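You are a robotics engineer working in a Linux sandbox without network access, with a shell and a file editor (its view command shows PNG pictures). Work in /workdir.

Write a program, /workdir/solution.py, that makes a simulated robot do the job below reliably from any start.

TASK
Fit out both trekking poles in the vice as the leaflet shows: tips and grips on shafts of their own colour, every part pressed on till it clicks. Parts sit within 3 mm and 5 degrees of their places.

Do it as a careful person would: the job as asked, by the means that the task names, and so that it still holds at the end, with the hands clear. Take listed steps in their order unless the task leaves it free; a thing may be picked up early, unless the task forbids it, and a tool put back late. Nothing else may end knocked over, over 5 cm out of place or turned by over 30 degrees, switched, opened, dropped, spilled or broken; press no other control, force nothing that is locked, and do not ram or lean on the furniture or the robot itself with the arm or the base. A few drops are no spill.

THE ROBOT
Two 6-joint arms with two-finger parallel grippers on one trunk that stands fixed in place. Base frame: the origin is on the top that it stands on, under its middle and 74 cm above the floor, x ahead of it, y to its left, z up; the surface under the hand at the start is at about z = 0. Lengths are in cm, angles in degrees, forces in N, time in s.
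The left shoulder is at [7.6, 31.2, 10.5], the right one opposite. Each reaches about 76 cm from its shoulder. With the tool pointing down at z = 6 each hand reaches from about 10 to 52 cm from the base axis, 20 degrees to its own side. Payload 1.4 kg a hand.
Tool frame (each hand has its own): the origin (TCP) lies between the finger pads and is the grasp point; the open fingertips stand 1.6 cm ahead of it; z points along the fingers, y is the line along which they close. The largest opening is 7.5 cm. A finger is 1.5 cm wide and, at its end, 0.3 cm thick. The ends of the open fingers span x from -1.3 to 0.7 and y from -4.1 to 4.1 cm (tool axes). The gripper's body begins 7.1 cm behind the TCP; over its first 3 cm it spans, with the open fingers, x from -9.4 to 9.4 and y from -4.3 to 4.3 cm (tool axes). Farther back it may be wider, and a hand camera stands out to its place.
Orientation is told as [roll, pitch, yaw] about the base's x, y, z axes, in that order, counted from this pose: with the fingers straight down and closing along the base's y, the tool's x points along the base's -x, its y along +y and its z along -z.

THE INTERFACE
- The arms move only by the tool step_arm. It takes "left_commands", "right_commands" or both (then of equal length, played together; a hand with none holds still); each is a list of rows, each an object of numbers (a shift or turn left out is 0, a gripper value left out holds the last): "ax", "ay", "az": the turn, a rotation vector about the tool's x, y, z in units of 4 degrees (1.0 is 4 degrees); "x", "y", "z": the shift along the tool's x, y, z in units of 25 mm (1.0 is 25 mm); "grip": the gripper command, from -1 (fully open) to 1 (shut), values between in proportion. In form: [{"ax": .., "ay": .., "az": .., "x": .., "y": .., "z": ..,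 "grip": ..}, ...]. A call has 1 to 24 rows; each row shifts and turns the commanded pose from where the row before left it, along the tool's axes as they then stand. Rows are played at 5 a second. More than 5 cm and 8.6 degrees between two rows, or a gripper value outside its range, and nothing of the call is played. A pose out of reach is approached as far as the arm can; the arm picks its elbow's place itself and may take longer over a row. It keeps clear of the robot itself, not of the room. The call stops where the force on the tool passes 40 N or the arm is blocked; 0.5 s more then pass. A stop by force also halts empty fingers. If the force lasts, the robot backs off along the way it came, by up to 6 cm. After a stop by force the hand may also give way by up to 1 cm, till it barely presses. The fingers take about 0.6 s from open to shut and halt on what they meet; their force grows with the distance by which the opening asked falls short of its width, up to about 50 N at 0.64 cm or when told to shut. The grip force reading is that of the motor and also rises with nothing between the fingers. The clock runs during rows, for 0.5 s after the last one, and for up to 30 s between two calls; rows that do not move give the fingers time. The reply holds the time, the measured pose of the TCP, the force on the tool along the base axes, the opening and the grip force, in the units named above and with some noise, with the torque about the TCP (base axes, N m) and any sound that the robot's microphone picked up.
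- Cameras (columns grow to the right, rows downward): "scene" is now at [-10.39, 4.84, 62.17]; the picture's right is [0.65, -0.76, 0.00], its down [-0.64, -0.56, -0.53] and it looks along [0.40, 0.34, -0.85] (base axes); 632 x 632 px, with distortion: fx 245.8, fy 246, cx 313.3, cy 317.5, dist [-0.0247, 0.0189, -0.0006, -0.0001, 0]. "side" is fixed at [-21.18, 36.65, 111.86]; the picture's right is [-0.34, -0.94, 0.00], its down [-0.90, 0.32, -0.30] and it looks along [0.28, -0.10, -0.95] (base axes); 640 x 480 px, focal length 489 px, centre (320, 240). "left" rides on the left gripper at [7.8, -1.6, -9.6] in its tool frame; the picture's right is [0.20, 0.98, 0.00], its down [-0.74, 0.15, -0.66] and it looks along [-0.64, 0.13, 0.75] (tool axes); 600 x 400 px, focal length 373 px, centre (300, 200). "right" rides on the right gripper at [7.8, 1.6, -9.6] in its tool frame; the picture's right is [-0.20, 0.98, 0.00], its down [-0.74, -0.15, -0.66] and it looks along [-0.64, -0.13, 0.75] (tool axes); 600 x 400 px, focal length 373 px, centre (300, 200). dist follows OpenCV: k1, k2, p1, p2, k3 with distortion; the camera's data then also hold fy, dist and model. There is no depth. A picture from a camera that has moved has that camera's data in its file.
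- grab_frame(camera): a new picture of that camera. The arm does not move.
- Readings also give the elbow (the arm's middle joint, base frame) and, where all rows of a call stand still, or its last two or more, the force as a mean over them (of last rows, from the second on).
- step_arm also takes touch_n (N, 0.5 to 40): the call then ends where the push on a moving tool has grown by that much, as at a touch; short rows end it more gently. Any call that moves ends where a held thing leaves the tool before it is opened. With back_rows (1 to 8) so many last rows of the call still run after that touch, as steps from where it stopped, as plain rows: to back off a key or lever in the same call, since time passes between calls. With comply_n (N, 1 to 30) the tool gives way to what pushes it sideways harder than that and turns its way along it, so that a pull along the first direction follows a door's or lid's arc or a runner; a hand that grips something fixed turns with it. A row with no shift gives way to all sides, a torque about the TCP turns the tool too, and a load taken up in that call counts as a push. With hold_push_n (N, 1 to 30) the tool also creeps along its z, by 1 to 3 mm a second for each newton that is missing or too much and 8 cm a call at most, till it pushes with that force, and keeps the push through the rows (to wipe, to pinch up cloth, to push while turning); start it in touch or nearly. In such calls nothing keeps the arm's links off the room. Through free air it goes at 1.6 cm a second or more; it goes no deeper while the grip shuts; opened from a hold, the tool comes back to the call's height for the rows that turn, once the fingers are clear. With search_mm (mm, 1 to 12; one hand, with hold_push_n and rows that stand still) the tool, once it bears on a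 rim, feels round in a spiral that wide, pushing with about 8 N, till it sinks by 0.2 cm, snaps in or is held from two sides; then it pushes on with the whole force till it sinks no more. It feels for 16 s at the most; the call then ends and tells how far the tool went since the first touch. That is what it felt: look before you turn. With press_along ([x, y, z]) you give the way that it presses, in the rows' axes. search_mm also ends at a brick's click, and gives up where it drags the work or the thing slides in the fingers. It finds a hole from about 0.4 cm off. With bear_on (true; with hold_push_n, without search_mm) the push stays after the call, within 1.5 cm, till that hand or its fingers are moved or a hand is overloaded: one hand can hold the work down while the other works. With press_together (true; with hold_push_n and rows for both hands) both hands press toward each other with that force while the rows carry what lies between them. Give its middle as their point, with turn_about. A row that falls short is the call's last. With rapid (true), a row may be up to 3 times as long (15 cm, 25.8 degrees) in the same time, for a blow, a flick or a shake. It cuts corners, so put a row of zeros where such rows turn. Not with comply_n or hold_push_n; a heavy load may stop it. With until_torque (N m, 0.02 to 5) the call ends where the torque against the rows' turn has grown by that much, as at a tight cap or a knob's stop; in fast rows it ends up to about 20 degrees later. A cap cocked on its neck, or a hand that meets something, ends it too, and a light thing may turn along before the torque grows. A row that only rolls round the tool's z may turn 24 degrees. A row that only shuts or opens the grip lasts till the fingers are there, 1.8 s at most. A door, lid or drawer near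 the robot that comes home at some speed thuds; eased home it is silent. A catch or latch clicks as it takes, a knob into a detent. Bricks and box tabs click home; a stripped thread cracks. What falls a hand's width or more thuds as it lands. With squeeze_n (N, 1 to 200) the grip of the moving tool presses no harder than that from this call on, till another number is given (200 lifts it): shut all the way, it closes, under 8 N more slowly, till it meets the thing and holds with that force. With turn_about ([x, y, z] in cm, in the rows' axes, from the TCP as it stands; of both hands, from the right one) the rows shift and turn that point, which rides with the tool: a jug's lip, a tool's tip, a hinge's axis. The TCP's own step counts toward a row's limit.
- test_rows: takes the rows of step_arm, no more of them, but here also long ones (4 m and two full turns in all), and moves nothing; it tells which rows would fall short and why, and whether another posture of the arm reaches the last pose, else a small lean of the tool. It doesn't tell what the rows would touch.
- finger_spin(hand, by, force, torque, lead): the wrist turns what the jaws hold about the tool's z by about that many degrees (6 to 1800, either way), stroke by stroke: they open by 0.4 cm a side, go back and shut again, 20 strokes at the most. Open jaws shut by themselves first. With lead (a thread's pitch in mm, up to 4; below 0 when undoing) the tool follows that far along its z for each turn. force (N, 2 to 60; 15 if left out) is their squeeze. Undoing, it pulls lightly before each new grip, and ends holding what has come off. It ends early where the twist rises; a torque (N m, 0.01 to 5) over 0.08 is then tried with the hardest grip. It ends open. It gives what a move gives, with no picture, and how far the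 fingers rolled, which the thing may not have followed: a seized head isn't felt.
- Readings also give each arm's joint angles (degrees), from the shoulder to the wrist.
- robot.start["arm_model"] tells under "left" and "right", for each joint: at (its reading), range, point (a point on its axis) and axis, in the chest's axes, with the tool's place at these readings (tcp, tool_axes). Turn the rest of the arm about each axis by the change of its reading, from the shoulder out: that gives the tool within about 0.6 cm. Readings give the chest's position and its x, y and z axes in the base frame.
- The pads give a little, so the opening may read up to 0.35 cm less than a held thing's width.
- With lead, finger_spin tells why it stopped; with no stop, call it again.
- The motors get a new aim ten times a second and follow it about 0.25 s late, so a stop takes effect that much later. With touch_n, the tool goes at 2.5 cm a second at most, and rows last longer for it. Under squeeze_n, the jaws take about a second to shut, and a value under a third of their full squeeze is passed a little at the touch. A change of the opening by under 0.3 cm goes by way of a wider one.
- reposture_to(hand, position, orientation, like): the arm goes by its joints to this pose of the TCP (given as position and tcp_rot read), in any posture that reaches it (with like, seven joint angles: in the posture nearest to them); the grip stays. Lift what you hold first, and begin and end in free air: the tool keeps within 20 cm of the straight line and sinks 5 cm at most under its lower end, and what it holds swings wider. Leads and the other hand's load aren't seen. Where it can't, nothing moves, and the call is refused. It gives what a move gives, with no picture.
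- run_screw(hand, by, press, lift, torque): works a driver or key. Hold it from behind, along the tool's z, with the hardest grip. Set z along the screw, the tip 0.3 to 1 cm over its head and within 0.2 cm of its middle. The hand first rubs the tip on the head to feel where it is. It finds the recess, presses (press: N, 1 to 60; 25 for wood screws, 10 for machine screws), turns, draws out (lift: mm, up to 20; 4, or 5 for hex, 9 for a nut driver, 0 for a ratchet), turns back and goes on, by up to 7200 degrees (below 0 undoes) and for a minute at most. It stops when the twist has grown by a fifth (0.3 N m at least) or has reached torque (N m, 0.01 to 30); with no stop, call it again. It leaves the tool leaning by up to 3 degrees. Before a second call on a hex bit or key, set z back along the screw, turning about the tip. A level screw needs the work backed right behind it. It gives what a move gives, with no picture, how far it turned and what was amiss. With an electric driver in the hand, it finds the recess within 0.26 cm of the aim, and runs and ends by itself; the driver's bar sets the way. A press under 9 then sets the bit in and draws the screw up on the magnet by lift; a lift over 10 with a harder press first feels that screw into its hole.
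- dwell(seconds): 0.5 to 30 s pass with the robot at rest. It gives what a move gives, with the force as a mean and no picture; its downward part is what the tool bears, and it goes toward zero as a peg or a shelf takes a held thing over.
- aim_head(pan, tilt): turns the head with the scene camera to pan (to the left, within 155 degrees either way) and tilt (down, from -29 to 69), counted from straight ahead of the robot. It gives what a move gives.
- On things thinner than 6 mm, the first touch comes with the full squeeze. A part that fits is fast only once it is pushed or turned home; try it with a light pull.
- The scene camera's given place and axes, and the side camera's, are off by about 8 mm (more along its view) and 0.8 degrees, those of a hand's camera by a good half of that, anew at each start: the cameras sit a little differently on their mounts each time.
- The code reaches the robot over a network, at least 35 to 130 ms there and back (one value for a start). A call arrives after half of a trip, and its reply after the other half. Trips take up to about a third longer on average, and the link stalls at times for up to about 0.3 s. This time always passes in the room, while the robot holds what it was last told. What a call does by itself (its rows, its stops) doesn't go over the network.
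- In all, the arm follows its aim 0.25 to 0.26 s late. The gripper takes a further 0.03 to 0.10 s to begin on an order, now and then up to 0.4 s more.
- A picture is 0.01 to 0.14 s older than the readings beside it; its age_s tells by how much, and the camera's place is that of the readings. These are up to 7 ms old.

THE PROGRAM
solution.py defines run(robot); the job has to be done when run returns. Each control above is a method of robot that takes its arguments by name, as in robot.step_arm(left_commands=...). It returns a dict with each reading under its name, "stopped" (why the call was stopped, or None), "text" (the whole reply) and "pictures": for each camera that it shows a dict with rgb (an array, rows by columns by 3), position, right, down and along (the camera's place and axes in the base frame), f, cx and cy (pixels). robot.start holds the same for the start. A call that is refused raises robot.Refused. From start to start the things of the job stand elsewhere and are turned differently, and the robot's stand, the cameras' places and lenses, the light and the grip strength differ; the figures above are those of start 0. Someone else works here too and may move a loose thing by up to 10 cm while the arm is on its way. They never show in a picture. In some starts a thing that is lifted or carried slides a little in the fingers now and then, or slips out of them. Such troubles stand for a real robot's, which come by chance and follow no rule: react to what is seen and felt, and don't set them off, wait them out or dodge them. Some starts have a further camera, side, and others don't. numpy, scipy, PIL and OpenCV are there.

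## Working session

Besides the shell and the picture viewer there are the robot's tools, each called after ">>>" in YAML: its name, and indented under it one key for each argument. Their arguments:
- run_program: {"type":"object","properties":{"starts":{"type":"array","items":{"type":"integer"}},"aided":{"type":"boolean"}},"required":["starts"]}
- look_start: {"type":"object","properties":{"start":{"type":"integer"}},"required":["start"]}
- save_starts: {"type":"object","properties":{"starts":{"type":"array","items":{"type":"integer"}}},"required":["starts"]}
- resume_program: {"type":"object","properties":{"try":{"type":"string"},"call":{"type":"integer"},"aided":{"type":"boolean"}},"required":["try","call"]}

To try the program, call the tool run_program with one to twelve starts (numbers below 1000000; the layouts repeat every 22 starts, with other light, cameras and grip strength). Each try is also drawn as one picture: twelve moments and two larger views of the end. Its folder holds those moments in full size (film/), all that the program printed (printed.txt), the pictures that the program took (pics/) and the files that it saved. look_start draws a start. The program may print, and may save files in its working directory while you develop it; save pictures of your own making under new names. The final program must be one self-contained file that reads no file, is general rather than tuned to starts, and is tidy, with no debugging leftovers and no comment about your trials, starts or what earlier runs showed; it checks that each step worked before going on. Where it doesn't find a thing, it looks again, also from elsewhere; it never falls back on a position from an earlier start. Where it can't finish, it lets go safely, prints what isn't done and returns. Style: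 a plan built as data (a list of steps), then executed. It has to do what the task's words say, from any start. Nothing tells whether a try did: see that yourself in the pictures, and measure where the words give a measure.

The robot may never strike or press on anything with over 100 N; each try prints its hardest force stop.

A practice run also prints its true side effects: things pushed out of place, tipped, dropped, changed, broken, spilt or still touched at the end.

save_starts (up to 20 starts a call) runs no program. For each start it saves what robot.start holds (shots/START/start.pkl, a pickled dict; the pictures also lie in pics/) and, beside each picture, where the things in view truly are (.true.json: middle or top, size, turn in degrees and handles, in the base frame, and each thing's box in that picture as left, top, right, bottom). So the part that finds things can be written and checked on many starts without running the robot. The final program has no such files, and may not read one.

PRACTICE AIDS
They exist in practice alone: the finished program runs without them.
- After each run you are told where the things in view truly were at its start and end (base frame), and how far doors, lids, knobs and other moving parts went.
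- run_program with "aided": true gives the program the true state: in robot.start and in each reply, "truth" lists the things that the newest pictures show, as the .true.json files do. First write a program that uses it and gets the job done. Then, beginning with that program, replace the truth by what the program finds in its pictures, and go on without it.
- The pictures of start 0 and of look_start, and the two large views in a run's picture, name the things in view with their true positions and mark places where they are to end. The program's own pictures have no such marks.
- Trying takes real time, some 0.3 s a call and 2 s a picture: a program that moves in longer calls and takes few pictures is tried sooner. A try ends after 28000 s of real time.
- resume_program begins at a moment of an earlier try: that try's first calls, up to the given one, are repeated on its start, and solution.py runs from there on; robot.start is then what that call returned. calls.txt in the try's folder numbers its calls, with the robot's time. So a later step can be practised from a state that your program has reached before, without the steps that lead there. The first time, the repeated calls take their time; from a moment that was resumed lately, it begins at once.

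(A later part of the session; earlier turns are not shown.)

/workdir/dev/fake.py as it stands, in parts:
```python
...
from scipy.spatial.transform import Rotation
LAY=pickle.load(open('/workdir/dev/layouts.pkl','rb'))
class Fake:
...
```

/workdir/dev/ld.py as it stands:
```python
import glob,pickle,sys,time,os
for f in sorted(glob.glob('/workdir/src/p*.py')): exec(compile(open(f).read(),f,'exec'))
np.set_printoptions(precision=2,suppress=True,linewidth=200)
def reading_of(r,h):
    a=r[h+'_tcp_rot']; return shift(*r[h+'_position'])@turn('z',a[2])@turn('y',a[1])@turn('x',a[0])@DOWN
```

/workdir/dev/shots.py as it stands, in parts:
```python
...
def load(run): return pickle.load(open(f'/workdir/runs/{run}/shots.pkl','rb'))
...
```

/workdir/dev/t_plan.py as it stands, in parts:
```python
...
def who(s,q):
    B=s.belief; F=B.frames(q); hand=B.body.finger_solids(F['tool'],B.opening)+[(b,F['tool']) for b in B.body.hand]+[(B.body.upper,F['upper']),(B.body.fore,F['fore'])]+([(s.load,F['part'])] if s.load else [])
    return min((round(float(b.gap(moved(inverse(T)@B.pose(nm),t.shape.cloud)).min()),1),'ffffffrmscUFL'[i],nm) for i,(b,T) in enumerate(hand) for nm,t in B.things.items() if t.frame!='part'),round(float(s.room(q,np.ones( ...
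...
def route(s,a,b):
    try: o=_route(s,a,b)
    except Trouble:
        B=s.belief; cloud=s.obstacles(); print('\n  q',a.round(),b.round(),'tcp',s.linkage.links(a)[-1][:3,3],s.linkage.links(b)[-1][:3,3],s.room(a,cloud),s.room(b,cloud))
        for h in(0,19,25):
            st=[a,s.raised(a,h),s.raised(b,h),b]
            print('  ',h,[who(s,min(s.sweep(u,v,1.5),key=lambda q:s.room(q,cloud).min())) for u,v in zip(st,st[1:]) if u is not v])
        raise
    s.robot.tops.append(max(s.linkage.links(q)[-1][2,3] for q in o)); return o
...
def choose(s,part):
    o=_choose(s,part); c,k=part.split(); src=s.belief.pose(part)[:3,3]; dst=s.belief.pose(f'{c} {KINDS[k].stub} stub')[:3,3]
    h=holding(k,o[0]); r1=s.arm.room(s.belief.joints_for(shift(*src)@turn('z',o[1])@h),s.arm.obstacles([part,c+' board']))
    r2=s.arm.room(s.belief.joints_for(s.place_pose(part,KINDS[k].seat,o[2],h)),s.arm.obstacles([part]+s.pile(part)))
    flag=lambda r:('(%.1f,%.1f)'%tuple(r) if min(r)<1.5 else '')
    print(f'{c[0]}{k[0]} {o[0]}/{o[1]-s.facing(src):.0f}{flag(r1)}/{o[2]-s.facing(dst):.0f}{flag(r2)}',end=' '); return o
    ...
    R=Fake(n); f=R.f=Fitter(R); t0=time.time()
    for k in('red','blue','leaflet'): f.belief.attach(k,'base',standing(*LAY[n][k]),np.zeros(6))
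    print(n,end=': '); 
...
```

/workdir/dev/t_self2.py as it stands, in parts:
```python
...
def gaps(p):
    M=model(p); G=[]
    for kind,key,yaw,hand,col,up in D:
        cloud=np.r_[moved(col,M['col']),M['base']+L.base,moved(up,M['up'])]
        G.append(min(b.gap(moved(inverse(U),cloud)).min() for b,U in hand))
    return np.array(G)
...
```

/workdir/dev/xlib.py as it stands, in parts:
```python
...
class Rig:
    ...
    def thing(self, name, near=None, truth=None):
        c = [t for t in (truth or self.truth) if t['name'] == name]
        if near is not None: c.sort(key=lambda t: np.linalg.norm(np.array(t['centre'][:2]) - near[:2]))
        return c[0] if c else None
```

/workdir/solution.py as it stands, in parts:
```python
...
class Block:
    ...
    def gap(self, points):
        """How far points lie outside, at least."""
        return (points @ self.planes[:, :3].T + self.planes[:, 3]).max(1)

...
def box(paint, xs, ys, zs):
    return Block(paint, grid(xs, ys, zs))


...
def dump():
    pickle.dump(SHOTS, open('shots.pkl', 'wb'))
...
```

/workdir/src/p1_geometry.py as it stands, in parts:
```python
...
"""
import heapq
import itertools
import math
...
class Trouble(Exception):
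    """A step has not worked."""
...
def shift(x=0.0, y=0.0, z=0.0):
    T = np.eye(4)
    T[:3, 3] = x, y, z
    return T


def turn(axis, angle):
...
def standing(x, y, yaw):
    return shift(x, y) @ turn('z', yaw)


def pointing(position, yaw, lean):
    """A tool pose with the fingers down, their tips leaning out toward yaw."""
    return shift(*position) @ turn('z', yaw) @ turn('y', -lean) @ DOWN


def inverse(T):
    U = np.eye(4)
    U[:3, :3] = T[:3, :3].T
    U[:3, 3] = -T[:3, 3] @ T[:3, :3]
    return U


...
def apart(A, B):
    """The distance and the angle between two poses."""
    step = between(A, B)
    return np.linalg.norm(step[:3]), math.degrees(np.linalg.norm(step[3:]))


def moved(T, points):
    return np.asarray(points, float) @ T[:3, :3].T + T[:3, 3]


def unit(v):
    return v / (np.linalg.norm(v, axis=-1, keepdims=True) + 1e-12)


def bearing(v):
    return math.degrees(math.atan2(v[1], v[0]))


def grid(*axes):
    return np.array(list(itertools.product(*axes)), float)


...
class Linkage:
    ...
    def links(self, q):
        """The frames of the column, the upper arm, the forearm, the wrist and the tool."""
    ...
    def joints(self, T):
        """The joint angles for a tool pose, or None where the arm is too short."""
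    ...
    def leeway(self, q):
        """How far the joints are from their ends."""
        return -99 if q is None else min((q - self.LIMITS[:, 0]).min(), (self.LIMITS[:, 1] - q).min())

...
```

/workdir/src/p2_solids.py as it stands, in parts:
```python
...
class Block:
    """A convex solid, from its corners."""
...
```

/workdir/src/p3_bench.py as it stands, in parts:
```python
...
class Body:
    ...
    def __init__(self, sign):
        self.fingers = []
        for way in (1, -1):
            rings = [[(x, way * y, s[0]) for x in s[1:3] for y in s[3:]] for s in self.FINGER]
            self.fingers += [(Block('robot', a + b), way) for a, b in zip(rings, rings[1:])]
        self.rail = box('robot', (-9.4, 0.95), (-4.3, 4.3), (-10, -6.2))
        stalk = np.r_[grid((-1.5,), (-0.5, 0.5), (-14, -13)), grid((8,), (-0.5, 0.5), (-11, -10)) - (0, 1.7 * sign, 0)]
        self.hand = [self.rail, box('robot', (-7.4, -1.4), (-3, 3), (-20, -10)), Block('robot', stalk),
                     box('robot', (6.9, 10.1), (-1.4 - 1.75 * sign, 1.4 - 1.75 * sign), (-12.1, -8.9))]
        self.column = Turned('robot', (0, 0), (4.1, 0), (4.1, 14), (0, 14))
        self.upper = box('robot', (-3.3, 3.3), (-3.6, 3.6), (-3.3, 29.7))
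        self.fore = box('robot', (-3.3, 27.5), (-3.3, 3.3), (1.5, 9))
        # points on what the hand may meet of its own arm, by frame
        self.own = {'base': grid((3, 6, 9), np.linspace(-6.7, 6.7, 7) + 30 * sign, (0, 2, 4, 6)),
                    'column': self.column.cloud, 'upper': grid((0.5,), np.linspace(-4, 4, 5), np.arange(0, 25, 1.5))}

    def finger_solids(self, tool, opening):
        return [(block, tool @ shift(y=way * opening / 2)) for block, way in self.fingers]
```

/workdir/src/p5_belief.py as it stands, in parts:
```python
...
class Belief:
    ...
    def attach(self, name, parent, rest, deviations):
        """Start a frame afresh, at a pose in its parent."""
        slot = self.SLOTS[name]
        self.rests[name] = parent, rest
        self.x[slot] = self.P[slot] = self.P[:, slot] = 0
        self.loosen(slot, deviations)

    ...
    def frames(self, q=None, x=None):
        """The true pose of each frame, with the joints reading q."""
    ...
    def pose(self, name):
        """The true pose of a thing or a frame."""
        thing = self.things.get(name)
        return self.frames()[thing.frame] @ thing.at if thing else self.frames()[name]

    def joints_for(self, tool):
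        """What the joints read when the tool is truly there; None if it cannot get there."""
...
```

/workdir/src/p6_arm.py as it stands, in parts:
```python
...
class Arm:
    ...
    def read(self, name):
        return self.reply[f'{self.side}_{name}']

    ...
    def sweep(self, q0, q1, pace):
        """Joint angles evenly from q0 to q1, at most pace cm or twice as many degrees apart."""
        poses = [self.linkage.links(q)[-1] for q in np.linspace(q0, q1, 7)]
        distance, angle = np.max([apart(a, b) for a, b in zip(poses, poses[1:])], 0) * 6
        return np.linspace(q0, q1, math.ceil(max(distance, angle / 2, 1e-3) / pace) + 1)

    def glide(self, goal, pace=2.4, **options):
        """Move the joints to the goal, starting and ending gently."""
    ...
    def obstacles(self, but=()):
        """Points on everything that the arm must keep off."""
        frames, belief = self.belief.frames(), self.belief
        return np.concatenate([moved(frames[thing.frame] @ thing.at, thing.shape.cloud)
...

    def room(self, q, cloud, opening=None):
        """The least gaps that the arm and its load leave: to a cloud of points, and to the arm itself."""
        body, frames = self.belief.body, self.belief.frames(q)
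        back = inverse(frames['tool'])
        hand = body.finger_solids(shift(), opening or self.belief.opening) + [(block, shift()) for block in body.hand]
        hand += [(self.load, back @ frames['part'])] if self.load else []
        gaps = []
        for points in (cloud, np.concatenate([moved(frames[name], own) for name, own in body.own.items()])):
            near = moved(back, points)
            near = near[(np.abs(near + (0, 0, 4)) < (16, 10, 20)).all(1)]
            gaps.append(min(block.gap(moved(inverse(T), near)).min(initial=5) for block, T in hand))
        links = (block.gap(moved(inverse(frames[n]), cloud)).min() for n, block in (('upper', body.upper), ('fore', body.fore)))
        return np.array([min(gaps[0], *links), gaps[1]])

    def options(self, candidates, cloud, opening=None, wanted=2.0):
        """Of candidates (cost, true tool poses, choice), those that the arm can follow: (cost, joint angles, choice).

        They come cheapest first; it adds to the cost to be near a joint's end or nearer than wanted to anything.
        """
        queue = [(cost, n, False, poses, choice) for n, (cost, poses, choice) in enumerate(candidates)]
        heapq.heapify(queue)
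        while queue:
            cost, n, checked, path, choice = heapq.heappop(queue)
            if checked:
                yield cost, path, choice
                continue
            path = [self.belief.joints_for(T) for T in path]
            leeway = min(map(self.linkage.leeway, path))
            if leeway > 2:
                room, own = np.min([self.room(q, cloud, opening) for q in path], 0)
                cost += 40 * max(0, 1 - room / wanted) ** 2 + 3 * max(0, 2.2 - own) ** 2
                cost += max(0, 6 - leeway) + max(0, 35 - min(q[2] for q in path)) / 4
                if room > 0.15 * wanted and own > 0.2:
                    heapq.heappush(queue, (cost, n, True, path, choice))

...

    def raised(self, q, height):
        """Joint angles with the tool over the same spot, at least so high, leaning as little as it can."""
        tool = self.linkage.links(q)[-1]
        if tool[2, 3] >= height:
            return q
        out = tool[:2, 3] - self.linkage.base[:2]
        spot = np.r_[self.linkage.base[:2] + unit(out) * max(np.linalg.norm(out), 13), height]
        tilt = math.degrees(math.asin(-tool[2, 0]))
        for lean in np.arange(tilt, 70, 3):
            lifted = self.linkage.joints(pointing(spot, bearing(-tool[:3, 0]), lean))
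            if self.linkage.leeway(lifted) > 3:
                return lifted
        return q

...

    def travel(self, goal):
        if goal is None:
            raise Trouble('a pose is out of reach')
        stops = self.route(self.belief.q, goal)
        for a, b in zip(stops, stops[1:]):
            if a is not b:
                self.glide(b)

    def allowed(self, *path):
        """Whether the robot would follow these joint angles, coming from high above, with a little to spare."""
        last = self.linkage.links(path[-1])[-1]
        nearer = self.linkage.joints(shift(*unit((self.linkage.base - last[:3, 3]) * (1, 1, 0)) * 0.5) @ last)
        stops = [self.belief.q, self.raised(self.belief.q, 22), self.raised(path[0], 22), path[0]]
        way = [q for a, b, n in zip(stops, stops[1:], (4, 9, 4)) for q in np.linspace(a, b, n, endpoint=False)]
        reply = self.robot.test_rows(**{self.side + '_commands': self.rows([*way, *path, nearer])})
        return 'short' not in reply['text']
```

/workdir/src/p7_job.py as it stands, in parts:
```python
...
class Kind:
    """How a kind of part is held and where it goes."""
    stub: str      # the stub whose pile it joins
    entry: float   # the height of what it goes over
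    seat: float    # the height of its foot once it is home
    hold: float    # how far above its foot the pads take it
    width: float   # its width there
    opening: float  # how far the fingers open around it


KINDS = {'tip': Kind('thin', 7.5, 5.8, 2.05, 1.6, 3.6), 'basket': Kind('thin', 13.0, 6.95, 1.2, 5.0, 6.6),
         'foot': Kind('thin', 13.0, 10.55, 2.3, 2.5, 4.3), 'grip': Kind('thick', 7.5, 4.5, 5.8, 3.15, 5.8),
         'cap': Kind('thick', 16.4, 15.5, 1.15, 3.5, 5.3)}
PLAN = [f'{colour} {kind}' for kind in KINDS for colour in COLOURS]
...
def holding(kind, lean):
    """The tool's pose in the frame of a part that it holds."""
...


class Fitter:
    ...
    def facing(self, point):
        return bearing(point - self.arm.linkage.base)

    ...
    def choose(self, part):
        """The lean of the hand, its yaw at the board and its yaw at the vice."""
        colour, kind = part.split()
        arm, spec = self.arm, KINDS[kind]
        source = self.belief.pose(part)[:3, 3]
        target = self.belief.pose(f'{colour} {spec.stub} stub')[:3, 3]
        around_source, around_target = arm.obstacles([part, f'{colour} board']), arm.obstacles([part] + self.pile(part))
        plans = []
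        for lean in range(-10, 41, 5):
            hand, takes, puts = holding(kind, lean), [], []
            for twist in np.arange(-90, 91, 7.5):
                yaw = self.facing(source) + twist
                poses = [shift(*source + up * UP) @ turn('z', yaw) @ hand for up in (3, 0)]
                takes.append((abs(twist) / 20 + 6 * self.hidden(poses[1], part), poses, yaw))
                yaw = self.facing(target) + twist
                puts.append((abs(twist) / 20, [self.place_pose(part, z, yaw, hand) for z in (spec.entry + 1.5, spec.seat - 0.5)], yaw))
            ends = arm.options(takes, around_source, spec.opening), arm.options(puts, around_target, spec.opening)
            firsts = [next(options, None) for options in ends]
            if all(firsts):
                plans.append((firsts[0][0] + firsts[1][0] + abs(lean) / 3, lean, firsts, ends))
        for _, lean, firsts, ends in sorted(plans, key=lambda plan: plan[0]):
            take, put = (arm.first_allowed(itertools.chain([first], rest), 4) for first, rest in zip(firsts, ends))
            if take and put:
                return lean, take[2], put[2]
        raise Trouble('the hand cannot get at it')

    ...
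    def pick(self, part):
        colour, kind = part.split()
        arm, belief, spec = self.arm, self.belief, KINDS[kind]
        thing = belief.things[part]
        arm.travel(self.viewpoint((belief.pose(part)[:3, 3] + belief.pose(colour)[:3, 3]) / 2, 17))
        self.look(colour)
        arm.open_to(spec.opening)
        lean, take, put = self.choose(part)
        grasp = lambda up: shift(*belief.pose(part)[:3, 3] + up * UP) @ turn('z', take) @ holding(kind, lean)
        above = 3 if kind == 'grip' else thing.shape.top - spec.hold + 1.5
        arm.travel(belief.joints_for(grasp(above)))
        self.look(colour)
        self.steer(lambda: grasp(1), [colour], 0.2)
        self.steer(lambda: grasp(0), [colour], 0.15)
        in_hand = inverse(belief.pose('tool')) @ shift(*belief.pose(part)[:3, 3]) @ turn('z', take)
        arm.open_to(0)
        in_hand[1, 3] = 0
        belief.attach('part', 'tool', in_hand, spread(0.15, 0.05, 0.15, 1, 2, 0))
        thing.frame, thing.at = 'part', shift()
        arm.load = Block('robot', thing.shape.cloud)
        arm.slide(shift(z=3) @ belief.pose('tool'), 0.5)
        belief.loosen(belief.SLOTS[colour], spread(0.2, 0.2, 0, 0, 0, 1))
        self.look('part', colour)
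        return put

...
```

View /workdir/dev/m0.png

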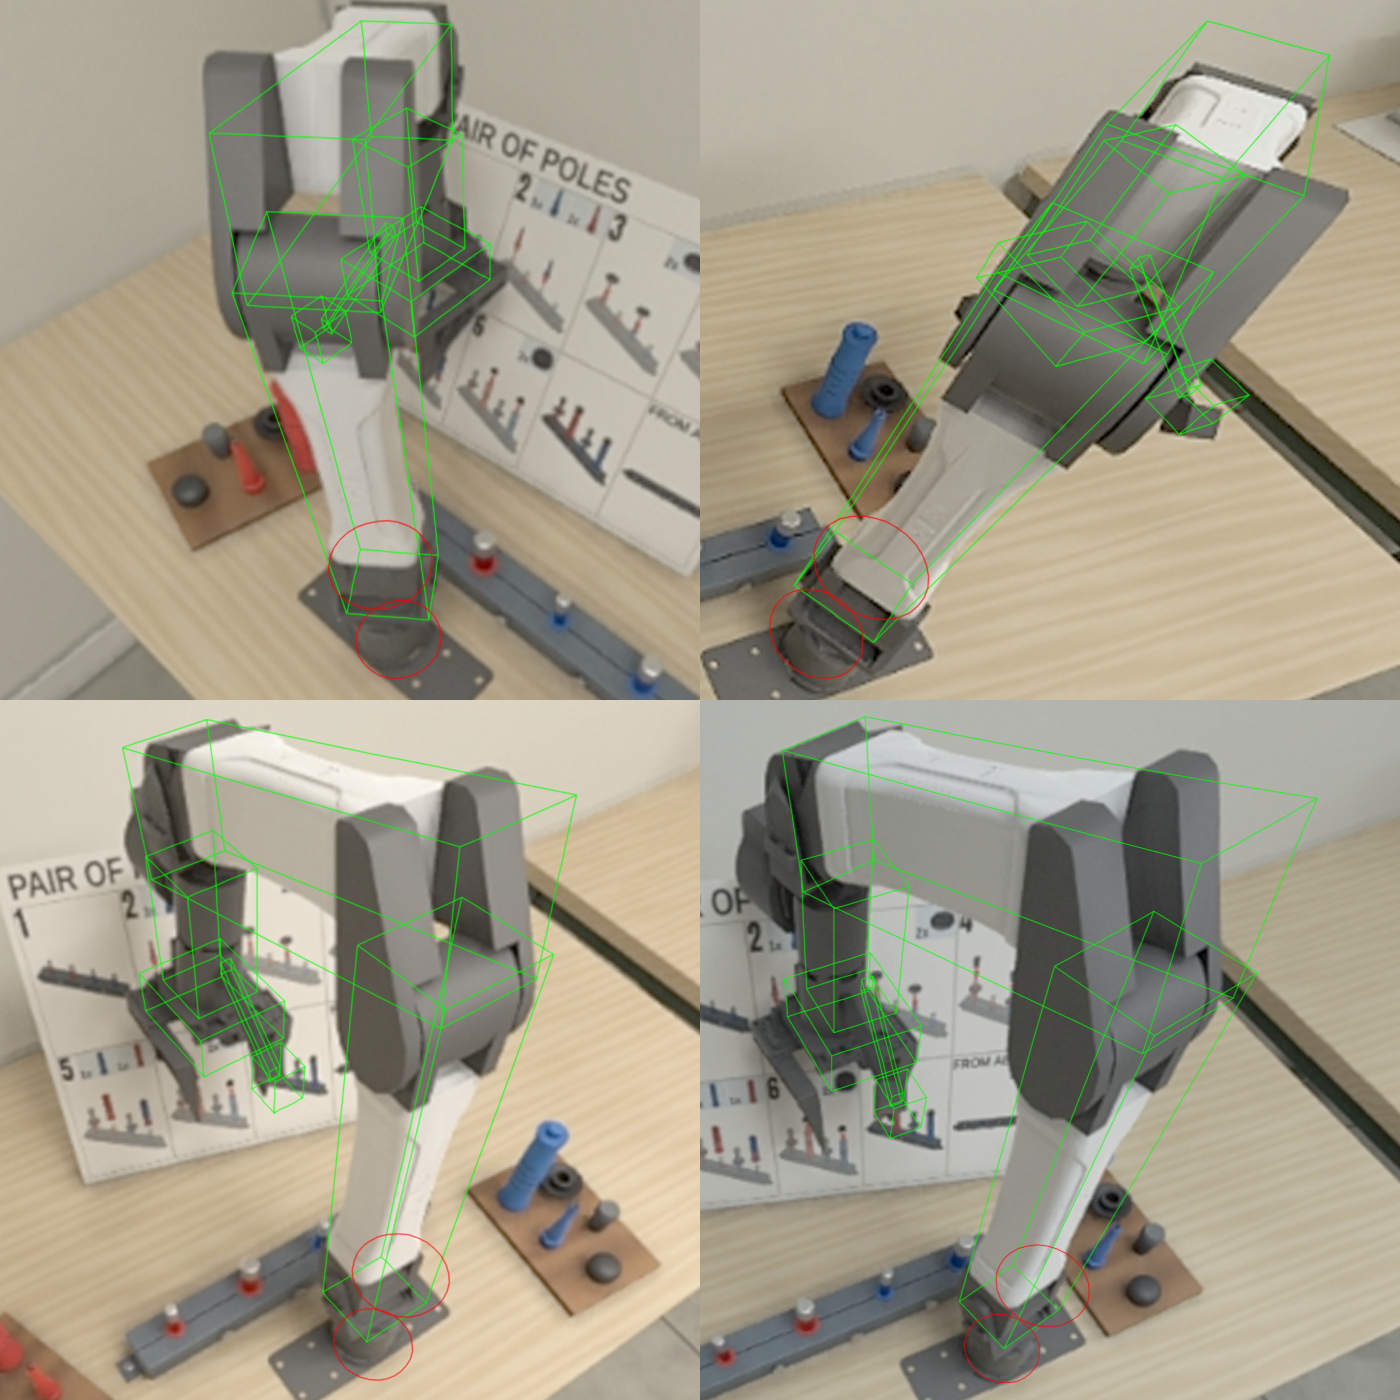

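```bash
cd /workdir && export OMP_NUM_THREADS=1 && python3 - <<'E'
p='/workdir/src/p3_bench.py'; s=open(p).read()
s=s.replace('''        self.upper = box('robot', (-3.3, 3.3), (-3.6, 3.6), (-3.3, 29.7))
        self.fore = box('robot', (-3.3, 27.5), (-3.3, 3.3), (1.5, 9))
''','''        self.links = {'upper': Block('robot', np.r_[grid((-1.2, 1.2), (-3.4, 3.4), (-3, 29.4)), grid((-3, 3), (-3.4, 3.4), (-1.2, 27.6))]),
                      'fore': box('robot', (-3.3, 27.5), (-4, 4), (1.5, 9))}
''')
open(p,'w').write(s)
p='/workdir/src/p6_arm.py'; s=open(p).read()
s=s.replace('''        """The least gaps that the arm and its load leave: to a cloud of points, and to the arm itself."""''','''        """The least gaps: from the hand with its load to a cloud of points and to its own arm, and from the arm to the cloud."""''')
s=s.replace('''        links = (block.gap(moved(inverse(frames[n]), cloud)).min() for n, block in (('upper', body.upper), ('fore', body.fore)))
        return np.array([min(gaps[0], *links), gaps[1]])
''','''        return np.array(gaps + [min(block.gap(moved(inverse(frames[name]), cloud)).min() for name, block in body.links.items())])
''')
s=s.replace('''                room, own = np.min([self.room(q, cloud, opening) for q in path], 0)
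                cost += 40 * max(0, 1 - room / wanted) ** 2 + 3 * max(0, 2.2 - own) ** 2
                cost += max(0, 6 - leeway) + max(0, 35 - min(q[2] for q in path)) / 4
                if room > 0.15 * wanted and own > 0.2:
''','''                shares = np.min([self.room(q, cloud, opening) for q in path], 0) / (wanted, 2.2, 1.2)
                cost += np.maximum(0, 1 - shares) ** 2 @ (40, 15, 15)
                cost += max(0, 6 - leeway) + max(0, 35 - min(q[2] for q in path)) / 4
                if shares.min() > 0.12:
''')
a=s.index("    def raised(self"); b=s.index("    def travel(self")
s=s[:a]+'''    def raised(self, q, height, reach=(0, 99)):
        """Joint angles with the tool at least so high and drawn within reach, leaning no more than it must."""
        tool = self.linkage.links(q)[-1]
        out = tool[:2, 3] - self.linkage.base[:2]
        spot = np.r_[self.linkage.base[:2] + unit(out) * np.clip(np.linalg.norm(out), *reach), max(height, tool[2, 3])]
        if np.linalg.norm(spot - tool[:3, 3]) < 0.5:
            return q
        yaw, tilt = bearing(tool[:3, 1]) - 90, math.degrees(math.atan2(-tool[2, 0], -tool[2, 2]))
        for share, lean in itertools.product((1, 0.5, 0), (0, 3, 6, 10, -5, 15, 20, -10, 25, 30, -20, 40, 50, -30, 60, -45, 75, 90)):
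            twist = (yaw - bearing(out) + 180) % 360 - 180
            lifted = self.linkage.joints(pointing(spot, bearing(out) + share * twist, tilt + lean))
            if self.linkage.leeway(lifted) > 3:
                return lifted
        return q

    def route(self, start, goal):
        """The stops of a way from start to goal that keeps off everything, as low as that allows."""
        cloud, tools = self.obstacles(), [self.linkage.links(q)[-1] for q in (start, goal)]
        rooms = [np.maximum(self.room(q, cloud) - 0.2, 0.1) for q in (start, goal)]

        @functools.cache
        def share(*q):
            """How much there is of the room wanted; near its ends the way may be as tight as these are."""
            tool = self.linkage.links(q)[-1]
            wanted = [(2.5, 2.0, 1.2)] + [room + 0.08 * apart(end, tool)[0] for end, room in zip(tools, rooms)]
            return min(1, (self.room(np.array(q), cloud) / np.min(wanted, 0)).min())

        def clear(stops, least):
            return all(share(*q) >= least for a, b in zip(stops, stops[1:]) for q in self.sweep(a, b, 1.5)[1:-1])

        ways = [[start, goal]]
        for height, reach in itertools.product(range(10, 32, 3), ((13, 99), (15, 18))):
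            ups = [[q, self.raised(q, min(height, tool[2, 3] + 7)), self.raised(q, height, reach)] for q, tool in zip((start, goal), tools)]
            ways.append(ups[0] + ups[1][::-1])
        for least, stops in itertools.product((1, 0.8, 0.6, 0.4), ways):
            if clear(stops, least):
                for i in range(len(stops) - 2, 0, -1):
                    if clear([stops[i - 1], stops[i + 1]], least):
                        del stops[i]
                return stops
        raise Trouble('there is no clear way')

'''+s[b:]
s=s.replace('''        stops = self.route(self.belief.q, goal)
        for a, b in zip(stops, stops[1:]):
            if a is not b:
                self.glide(b)
''','''        for stop in self.route(self.belief.q, goal)[1:]:
            self.glide(stop)
''')
s=s.replace("self.raised(self.belief.q, 22), self.raised(path[0], 22), path[0]]","self.raised(self.belief.q, 22, (15, 99)), self.raised(path[0], 22, (15, 99)), path[0]]")
open(p,'w').write(s)
p='/workdir/src/p1_geometry.py'; s=open(p).read()
s=s.replace("import heapq\n","import functools\nimport heapq\n")
open(p,'w').write(s)
p='/workdir/src/p7_job.py'; s=open(p).read()
s=s.replace("for up in (3, 0)]","for up in (spec.above, 0)]")
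s=s.replace('''    opening: float  # how far the fingers open around it
''','''    opening: float  # how far the fingers open around it
    above: float   # from how far above the hand comes down on it
''')
s=s.replace("1.6, 3.6)","1.6, 3.6, 3.0)").replace("5.0, 6.6)","5.0, 6.6, 2.0)").replace("2.5, 4.3)","2.5, 4.3, 2.8)").replace("3.15, 5.8)","3.15, 5.8, 3.0)").replace("3.5, 5.3)","3.5, 5.3, 2.4)")
s=s.replace('''        above = 3 if kind == 'grip' else thing.shape.top - spec.hold + 1.5
''','').replace("grasp(above)","grasp(spec.above)")
open(p,'w').write(s)
p='/workdir/dev/t_plan.py'; s=open(p).read()
s=s.replace("[(B.body.upper,F['upper']),(B.body.fore,F['fore'])]","[(b,F[n]) for n,b in B.body.links.items()]").replace("'(%.1f,%.1f)'%tuple(r) if min(r)<1.5","'(%.1f,%.1f,%.1f)'%tuple(np.minimum(r,9)) if (r<(1,1.5,1)).any()")
s=s.replace("st=[a,s.raised(a,h),s.raised(b,h),b]","st=[a,s.raised(a,min(h,s.linkage.links(a)[-1][2,3]+7)),s.raised(a,h,(15,18)),s.raised(b,h,(15,18)),s.raised(b,min(h,s.linkage.links(b)[-1][2,3]+7)),b]").replace("in(0,19,25)","in(19,25)")
open(p,'w').write(s)
E
timeout 570 python3 dev/t_plan.py "range(0,22,2)" > /tmp/a.txt 2>&1 & timeout 570 python3 dev/t_plan.py "range(1,22,2)" > /tmp/b.txt 2>&1; wait; cat /tmp/a.txt /tmp/b.txt | cut -c1-260
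```

```text
0: rt -5/22/0 bt 5/-68/0 rb 10/38(0.7,5.0,3.3)/30 bb 5/0(1.0,5.0,2.8)/0 rf 15/-22/0 bf 10/15/0 rg 15/0/22 bg 0/0/0 rc 30/0/0 bc 10/0/0 | tests 31/0 own 1.8 top 20 40s
2: rt -5/60/0 bt 0/-68/0 rb 10/52(0.8,5.0,4.1)/30 bb 0/8/0 rf 15/0/0 bf 10/0/0 rg 5/0/0 bg 5/0/0 rc 30/30/0 bc 10/0/0 | tests 31/0 own 1.7 top 22 36s
4: rt 0/45/22 bt 0/-60/0 rb 10/38(0.8,5.0,3.4)/30 bb 10/-15(1.0,5.0,1.9)/22 rf 15/-15/0 bf 10/0/0 rg 10/0/15 bg 5/0/0 rc 30/-30/0 bc 10/0/0 | tests 36/4 own 1.7 top 22 39s
6: rt 0/82/0 bt -5/-52/0 TROUBLE the hand cannot get at it | tests 8/0 own 2.3 top 19 15s
8: rt 0/60/38 bt 0/-52/0 rb 15/45(0.5,5.0,3.0)/38 bb 10/-8(0.9,5.0,2.2)/22 rf 20/0/0 bf 10/8/0 TROUBLE the hand cannot get at it | tests 42/17 own 2.0 top 22 33s
10: rt 0/68/0 bt 0/-38/0 rb 5/0(1.0,5.0,4.2)/22 bb 5/22/0 rf 15/0/0 bf 10/22/0 rg 10/0/30 bg 0/0/0 rc 30/-38/0 bc 10/0/0 | tests 32/1 own 1.9 top 25 45s
12: rt 0/68/38 bt 0/-52/0 rb 10/68(0.8,5.0,3.5)/30 bb 5/8/0 rf 15/0/0 bf 10/8/0 rg 15/0/22 bg 5/0/0 rc 30/0/0 bc 10/0/0 | tests 31/0 own 1.7 top 22 46s
14: rt 0/82/0 bt 0/-38/-30 rb 0/8/0 bb 15/-22(0.5,5.0,4.6)/-30 rf 5/0/0 bf 20/15/0 rg 5/0/-8 bg 5/0/0 rc 20/0/0 bc 20/0/0 | tests 35/3 own 2.0 top 22 44s
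16: rt 5/68/0 bt 0/-52/0 rb 5/-8/0 bb 5/8(1.0,4.9,3.8)/0 rf 5/-8/0 bf 15/8/0 rg 5/-15/0 TROUBLE the hand cannot get at it | tests 37/10 own 2.1 top 25 36s
18: rt 0/38/0 bt 0/-45/0 rb 5/-22/0 bb 5/8(1.0,5.0,3.5)/0 rf 10/-15/0 bf 15/15/0 rg 5/0/0 bg 15/0/-30 rc 20/45(3.8,5.0,1.0)/0 bc 35/-22/0 | tests 31/0 own 1.8 top 25 41s
20: rt 0/52/0 bt 0/-30/-38 rb 0/-22/0 TROUBLE the hand cannot get at it | tests 11/0 own 1.8 top 19 20s
1: rt 0/60/0 
  q [75. 11. 95. 71. 89.  1.] [-42. -26. 113.  81.  90.  -1.] tcp [13.08 -1.8  10.94] [ 17.07 -40.28  17.26] [1.01 5.   1.58] [5.   4.92 0.46]
   19 [((1.0, 'f', 'red tip'), 5.0), ((1.6, 'U', 'blue thick stub'), 5.0), ((0.4, 'U', 'blue thick stub'), 5.0), ((0.4, 'U', 'blue thick stub'), 5.0), ((0.4, 'U', 'blue thick stub'), 5.0)]
   25 [((1.0, 'f', 'red tip'), 5.0), ((1.6, 'U', 'blue thick stub'), 5.0), ((0.5, 'U', 'blue thick stub'), 5.0), ((0.5, 'U', 'blue thick stub'), 5.0), ((0.4, 'U', 'blue thick stub'), 5.0)]
TROUBLE there is no clear way | tests 5/0 own 2.8 top 18 10s
3: rt 5/75/0 bt 0/-60/0 TROUBLE the hand cannot get at it | tests 8/0 own 2.6 top 19 12s
5: rt 0/30/0 bt 0/-52/-15 rb 0/-38/0 bb 10/-45(0.8,5.0,3.6)/-22 rf 5/-22/0 bf 15/8/0 rg 0/0/23 bg 10/0/-30 rc 10/0/0 bc 30/-22/0 | tests 36/4 own 2.0 top 22 41s
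7: rt 0/52/0 bt 0/-75/0 rb 10/8(1.0,5.0,0.6)/0 bb 5/-15/0 rf 10/-8/0 bf 15/0/0 rg 10/0/0 bg 15/0/-22(2.2,1.4,3.0) rc 10/0/0 bc 35/-38/0 | tests 31/0 own 1.5 top 20 41s
9: rt 0/75/38 bt 35/22/22 TROUBLE the hand cannot get at it | tests 10/1 own 2.5 top 18 16s
11: rt 0/75/38 bt 0/-60/0 rb 15/52(0.5,5.0,4.0)/30 bb 0/8/0 rf 20/0/0 bf 10/0/0 rg 15/0/22 bg 0/0/0 rc 30/22/0 bc 10/0/0 | tests 36/4 own 1.7 top 22 48s
13: rt 0/68/38 bt 0/-67/0 rb 15/52(0.4,5.0,2.8)/38 bb 5/0(1.0,5.0,2.3)/0 rf 20/0/0 bf 10/0/0 TROUBLE the hand cannot get at it | tests 42/17 own 2.0 top 22 34s
15: rt 5/67/0 bt 0/-22/0 TROUBLE the hand cannot get at it | tests 8/0 own 2.0 top 22 14s
17: rt 0/45/0 bt -5/-52/0 rb 10/0(0.9,5.0,1.2)/0 bb 5/0/-15 rf 10/-15/0 bf 15/8/0 rg 5/-15/0 TROUBLE the hand cannot get at it | tests 36/9 own 2.0 top 25 35s
19: rt 0/52/30 bt 0/-68/0 rb 10/45(0.7,5.0,4.2)/30 bb 5/0/0 rf 15/-8/0 bf 10/0/0 rg 15/0/22 bg 5/0/0 rc 30/15/0 bc 10/0/0 | tests 31/0 own 1.8 top 22 43s
21: rt 0/82/0 bt 0/-30/0 rb 15/38(0.4,5.0,1.1)/0 bb 5/15/0 rf 10/0/0 bf 10/22/0 rg 15/0/0 bg 5/0/0 rc 10/-22/0 bc 30/-30/0 | tests 31/0 own 1.7 top 20 44s
```

```bash
cd /workdir && export OMP_NUM_THREADS=1 && python3 - <<'E'
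import pickle,numpy as np
L=pickle.load(open('dev/layouts.pkl','rb'))
for n in L: L[n]['vice']=np.array([16.,min((23,-17,-27),key=lambda y:abs(y-L[n]['vice'][1])),0])
pickle.dump(L,open('dev/layouts.pkl','wb'))
p='dev/t_plan.py'; s=open(p).read()
s=s.replace("for k in('red','blue','leaflet'): f.belief.attach(k,'base',standing(*LAY[n][k]),np.zeros(6))","off=shift(*np.random.default_rng(n).normal(0,.4,2))\n    for k in('vice','red','blue','leaflet'): f.belief.attach(k,'base',off@standing(*LAY[n][k]),np.zeros(6))")
open(p,'w').write(s)
E
cat > /tmp/d1.py <<'E'
exec(open('/workdir/dev/fake.py').read())
def who(q,but,opening):
    F=B.frames(q); hand=B.body.finger_solids(F['tool'],opening)+[(b,F['tool']) for b in B.body.hand]
    return min((round(float(b.gap(moved(inverse(T)@B.pose(nm),t.shape.cloud)).min()),1),'ffffffrmscUF'[i],nm.split()[-1][0].upper()) for i,(b,T) in enumerate(hand) for nm,t in B.things.items() if nm not in but)
for n,c in((9,'blue'),(6,'red'),(3,'red'),(13,'red'),(20,'blue')):
  R=Fake(n); f=R.f=Fitter(R); B=f.belief; arm=f.arm
  for k in('vice','red','blue','leaflet'): B.attach(k,'base',standing(*LAY[n][k]),np.zeros(6))
  part=c+' basket'; kind='basket'; src=B.pose(part)[:3,3]; print(n,'r',np.hypot(*(src-arm.linkage.base)[:2]).round(1),'grip at',round((bearing(B.pose(c+' grip')[:3,3]-src)-f.facing(src))%360-180))
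  for lean in(-15,0,15,30,40):
    print(f'{lean:4d}',end=': ')
    for tw in range(-112,113,14):
        q=B.joints_for(shift(*src)@turn('z',f.facing(src)+tw)@holding(kind,lean))
        print('%4.1f%s%s'%who(q,[part,c+' board',c+' tip'],KINDS[kind].opening) if q is not None else '   -  ',end='')
    print()
E
python3 /tmp/d1.py 2>&1 | cut -c1-200 | grep -v "^$"
```

```text
9 r 47.8 grip at -69
 -15: -0.4fF-0.4fF 0.2fF   -     -     -     -     -     -     -     -     -     -     -  -1.8rG-1.8rG-1.9rG
   0:  0.9fF 0.3cG 0.0cG 0.0cG 0.5cG   -     -     -     -     -     -  -0.7fG-0.9rG-1.8rG-1.9rG-1.9rG-1.9rG
  15: -0.7rG-0.2rG 0.3rG 0.2sG 0.4rG-0.0rG-0.6rG-0.7rG-0.7fG-0.8fG-0.7fG-0.8fG-0.9rG-1.4rG-1.6rG-1.4rG-1.2rG
  30:    -  -1.7rG-1.5rG-1.2rG-1.4rG-1.6rG-1.5rG-0.9rG-0.6fG-0.8fG-0.7fG-0.6fG-0.5fG-0.2rG 0.3rG   -     -  
  40:    -     -  -1.8rG-1.8rG-1.6rG-1.8rG-1.7rG-0.9rG-0.7fG-0.7fG-0.8fG-0.4fG 0.2fG 0.6fF 0.0fF   -     -  
6 r 53.7 grip at 53
 -15: -1.8rG   -     -     -     -     -     -     -     -     -     -     -     -     -     -     -   0.5fF
   0:    -     -     -     -     -     -     -     -     -     -     -     -     -     -     -     -     -  
  15:    -     -     -     -     -     -     -     -     -     -     -     -     -     -     -     -     -  
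  30:    -     -     -  -0.5fG-0.6fG-0.8fG-0.7fG-0.8fG-0.9rG-1.7rG-1.7rG-1.4rG-1.2rG-1.5rG   -     -     -  
  40:    -     -     -   0.2fG-0.3fG-0.7fG-0.8fG-0.7fG-1.0rG-1.7rG-1.9rG-1.7rG-1.8rG-1.7rG   -     -     -  
3 r 52.6 grip at 35
 -15: -1.8rG   -     -     -     -     -     -     -     -     -     -     -     -     -     -     -   0.3fG
   0:    -     -     -     -     -     -     -     -     -     -     -     -     -     -     -     -     -  
  15:    -     -     -     -     -  -0.8fG-0.6fG-0.7rG-0.5rG 0.2rG 0.5rG 0.3sG   -     -     -     -     -  
  30:    -     -     -  -0.8fG-0.7fG-0.7fG-0.8fG-1.1rG-1.6rG-1.6rG-1.3rG-1.2rG-1.6rG-1.7rG   -     -     -  
  40:    -     -     -  -0.4fG-0.6fG-0.8fG-0.9fG-1.2rG-1.9rG-1.8rG-1.8rG-1.7rG-1.8rG-1.9rG   -     -     -  
13 r 27.4 grip at 40
 -15: -1.8rG-1.6rG-0.8rG-0.9fG-0.6fG 0.0fG 0.5fG 0.8fG 0.5cG 0.7cG 0.8cG 0.9cG 0.2fF-0.4fF-0.4fF 0.5fF 0.5fG
   0: -1.9rG-1.7rG-0.9rG-0.8fG-0.8fG-0.8fG-0.0fG 0.8rG 0.9cG 0.1cG 0.0cG 0.0cG 0.5fF 0.3fF 0.8fF 0.5rG-0.3fG
  15: -1.6rG-1.3rG-0.9rG-0.9fG-0.8fG-0.8fG-0.7fG-0.7rG-0.7rG-0.1rG 0.3sG 0.3sG 0.4rG-0.2rG-0.6rG-0.6fG-0.7fG
  30:    -  -0.2fG-0.4fG-0.6fG-0.8fG-0.8fG-0.8fG-0.8rG-1.6rG-1.7rG-1.4rG-1.2rG-1.4rG-1.6rG-1.3rG-0.8rG   -  
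  40:    -     -   0.3fG-0.3fG-0.7fG-0.9fG-0.7fG-1.0rG-1.6rG-1.8rG-1.7rG-1.8rG-1.7rG-1.8rG-1.5rG   -     -  
20 r 29.5 grip at -11
 -15: -0.6fG-0.3fG 0.4fG 0.6fF-0.3fF-0.5fF 0.1fF 0.8fF 0.9cG 0.8cG 0.6cG 0.8fG 0.7fG 0.0fG-0.7fG-0.7fG-0.7rG
   0: -0.8fG-0.8fG-0.5fG 0.5fG 1.0fF 0.4fF 0.4fF 0.0cG 0.0cG 0.0cG 0.9cG 0.8rG-0.0fG-0.6fG-0.8fG-0.6fG-0.8fG
  15: -0.6fG-0.9fG-0.7fG-0.7rG-0.7rG-0.3rG 0.3rG 0.5sG 0.3sG 0.0rG-0.6rG-0.6rG-0.7fG-0.8fG-0.7fG-0.8fG-0.8rG
  30:    -  -0.7fG-0.7fG-0.8fG-1.3rG-1.5rG-1.5rG-1.2rG-1.3rG-1.7rG-1.6rG-1.0rG-0.7fG-0.8fG-0.7fG-0.6fG   -  
  40:    -  -0.8fG-0.7fG-0.7fG-1.3rG-1.7rG-1.8rG-1.8rG-1.6rG-1.7rG-1.7rG-1.0rG-0.8fG-0.7fG-0.8fG   -     -  
```

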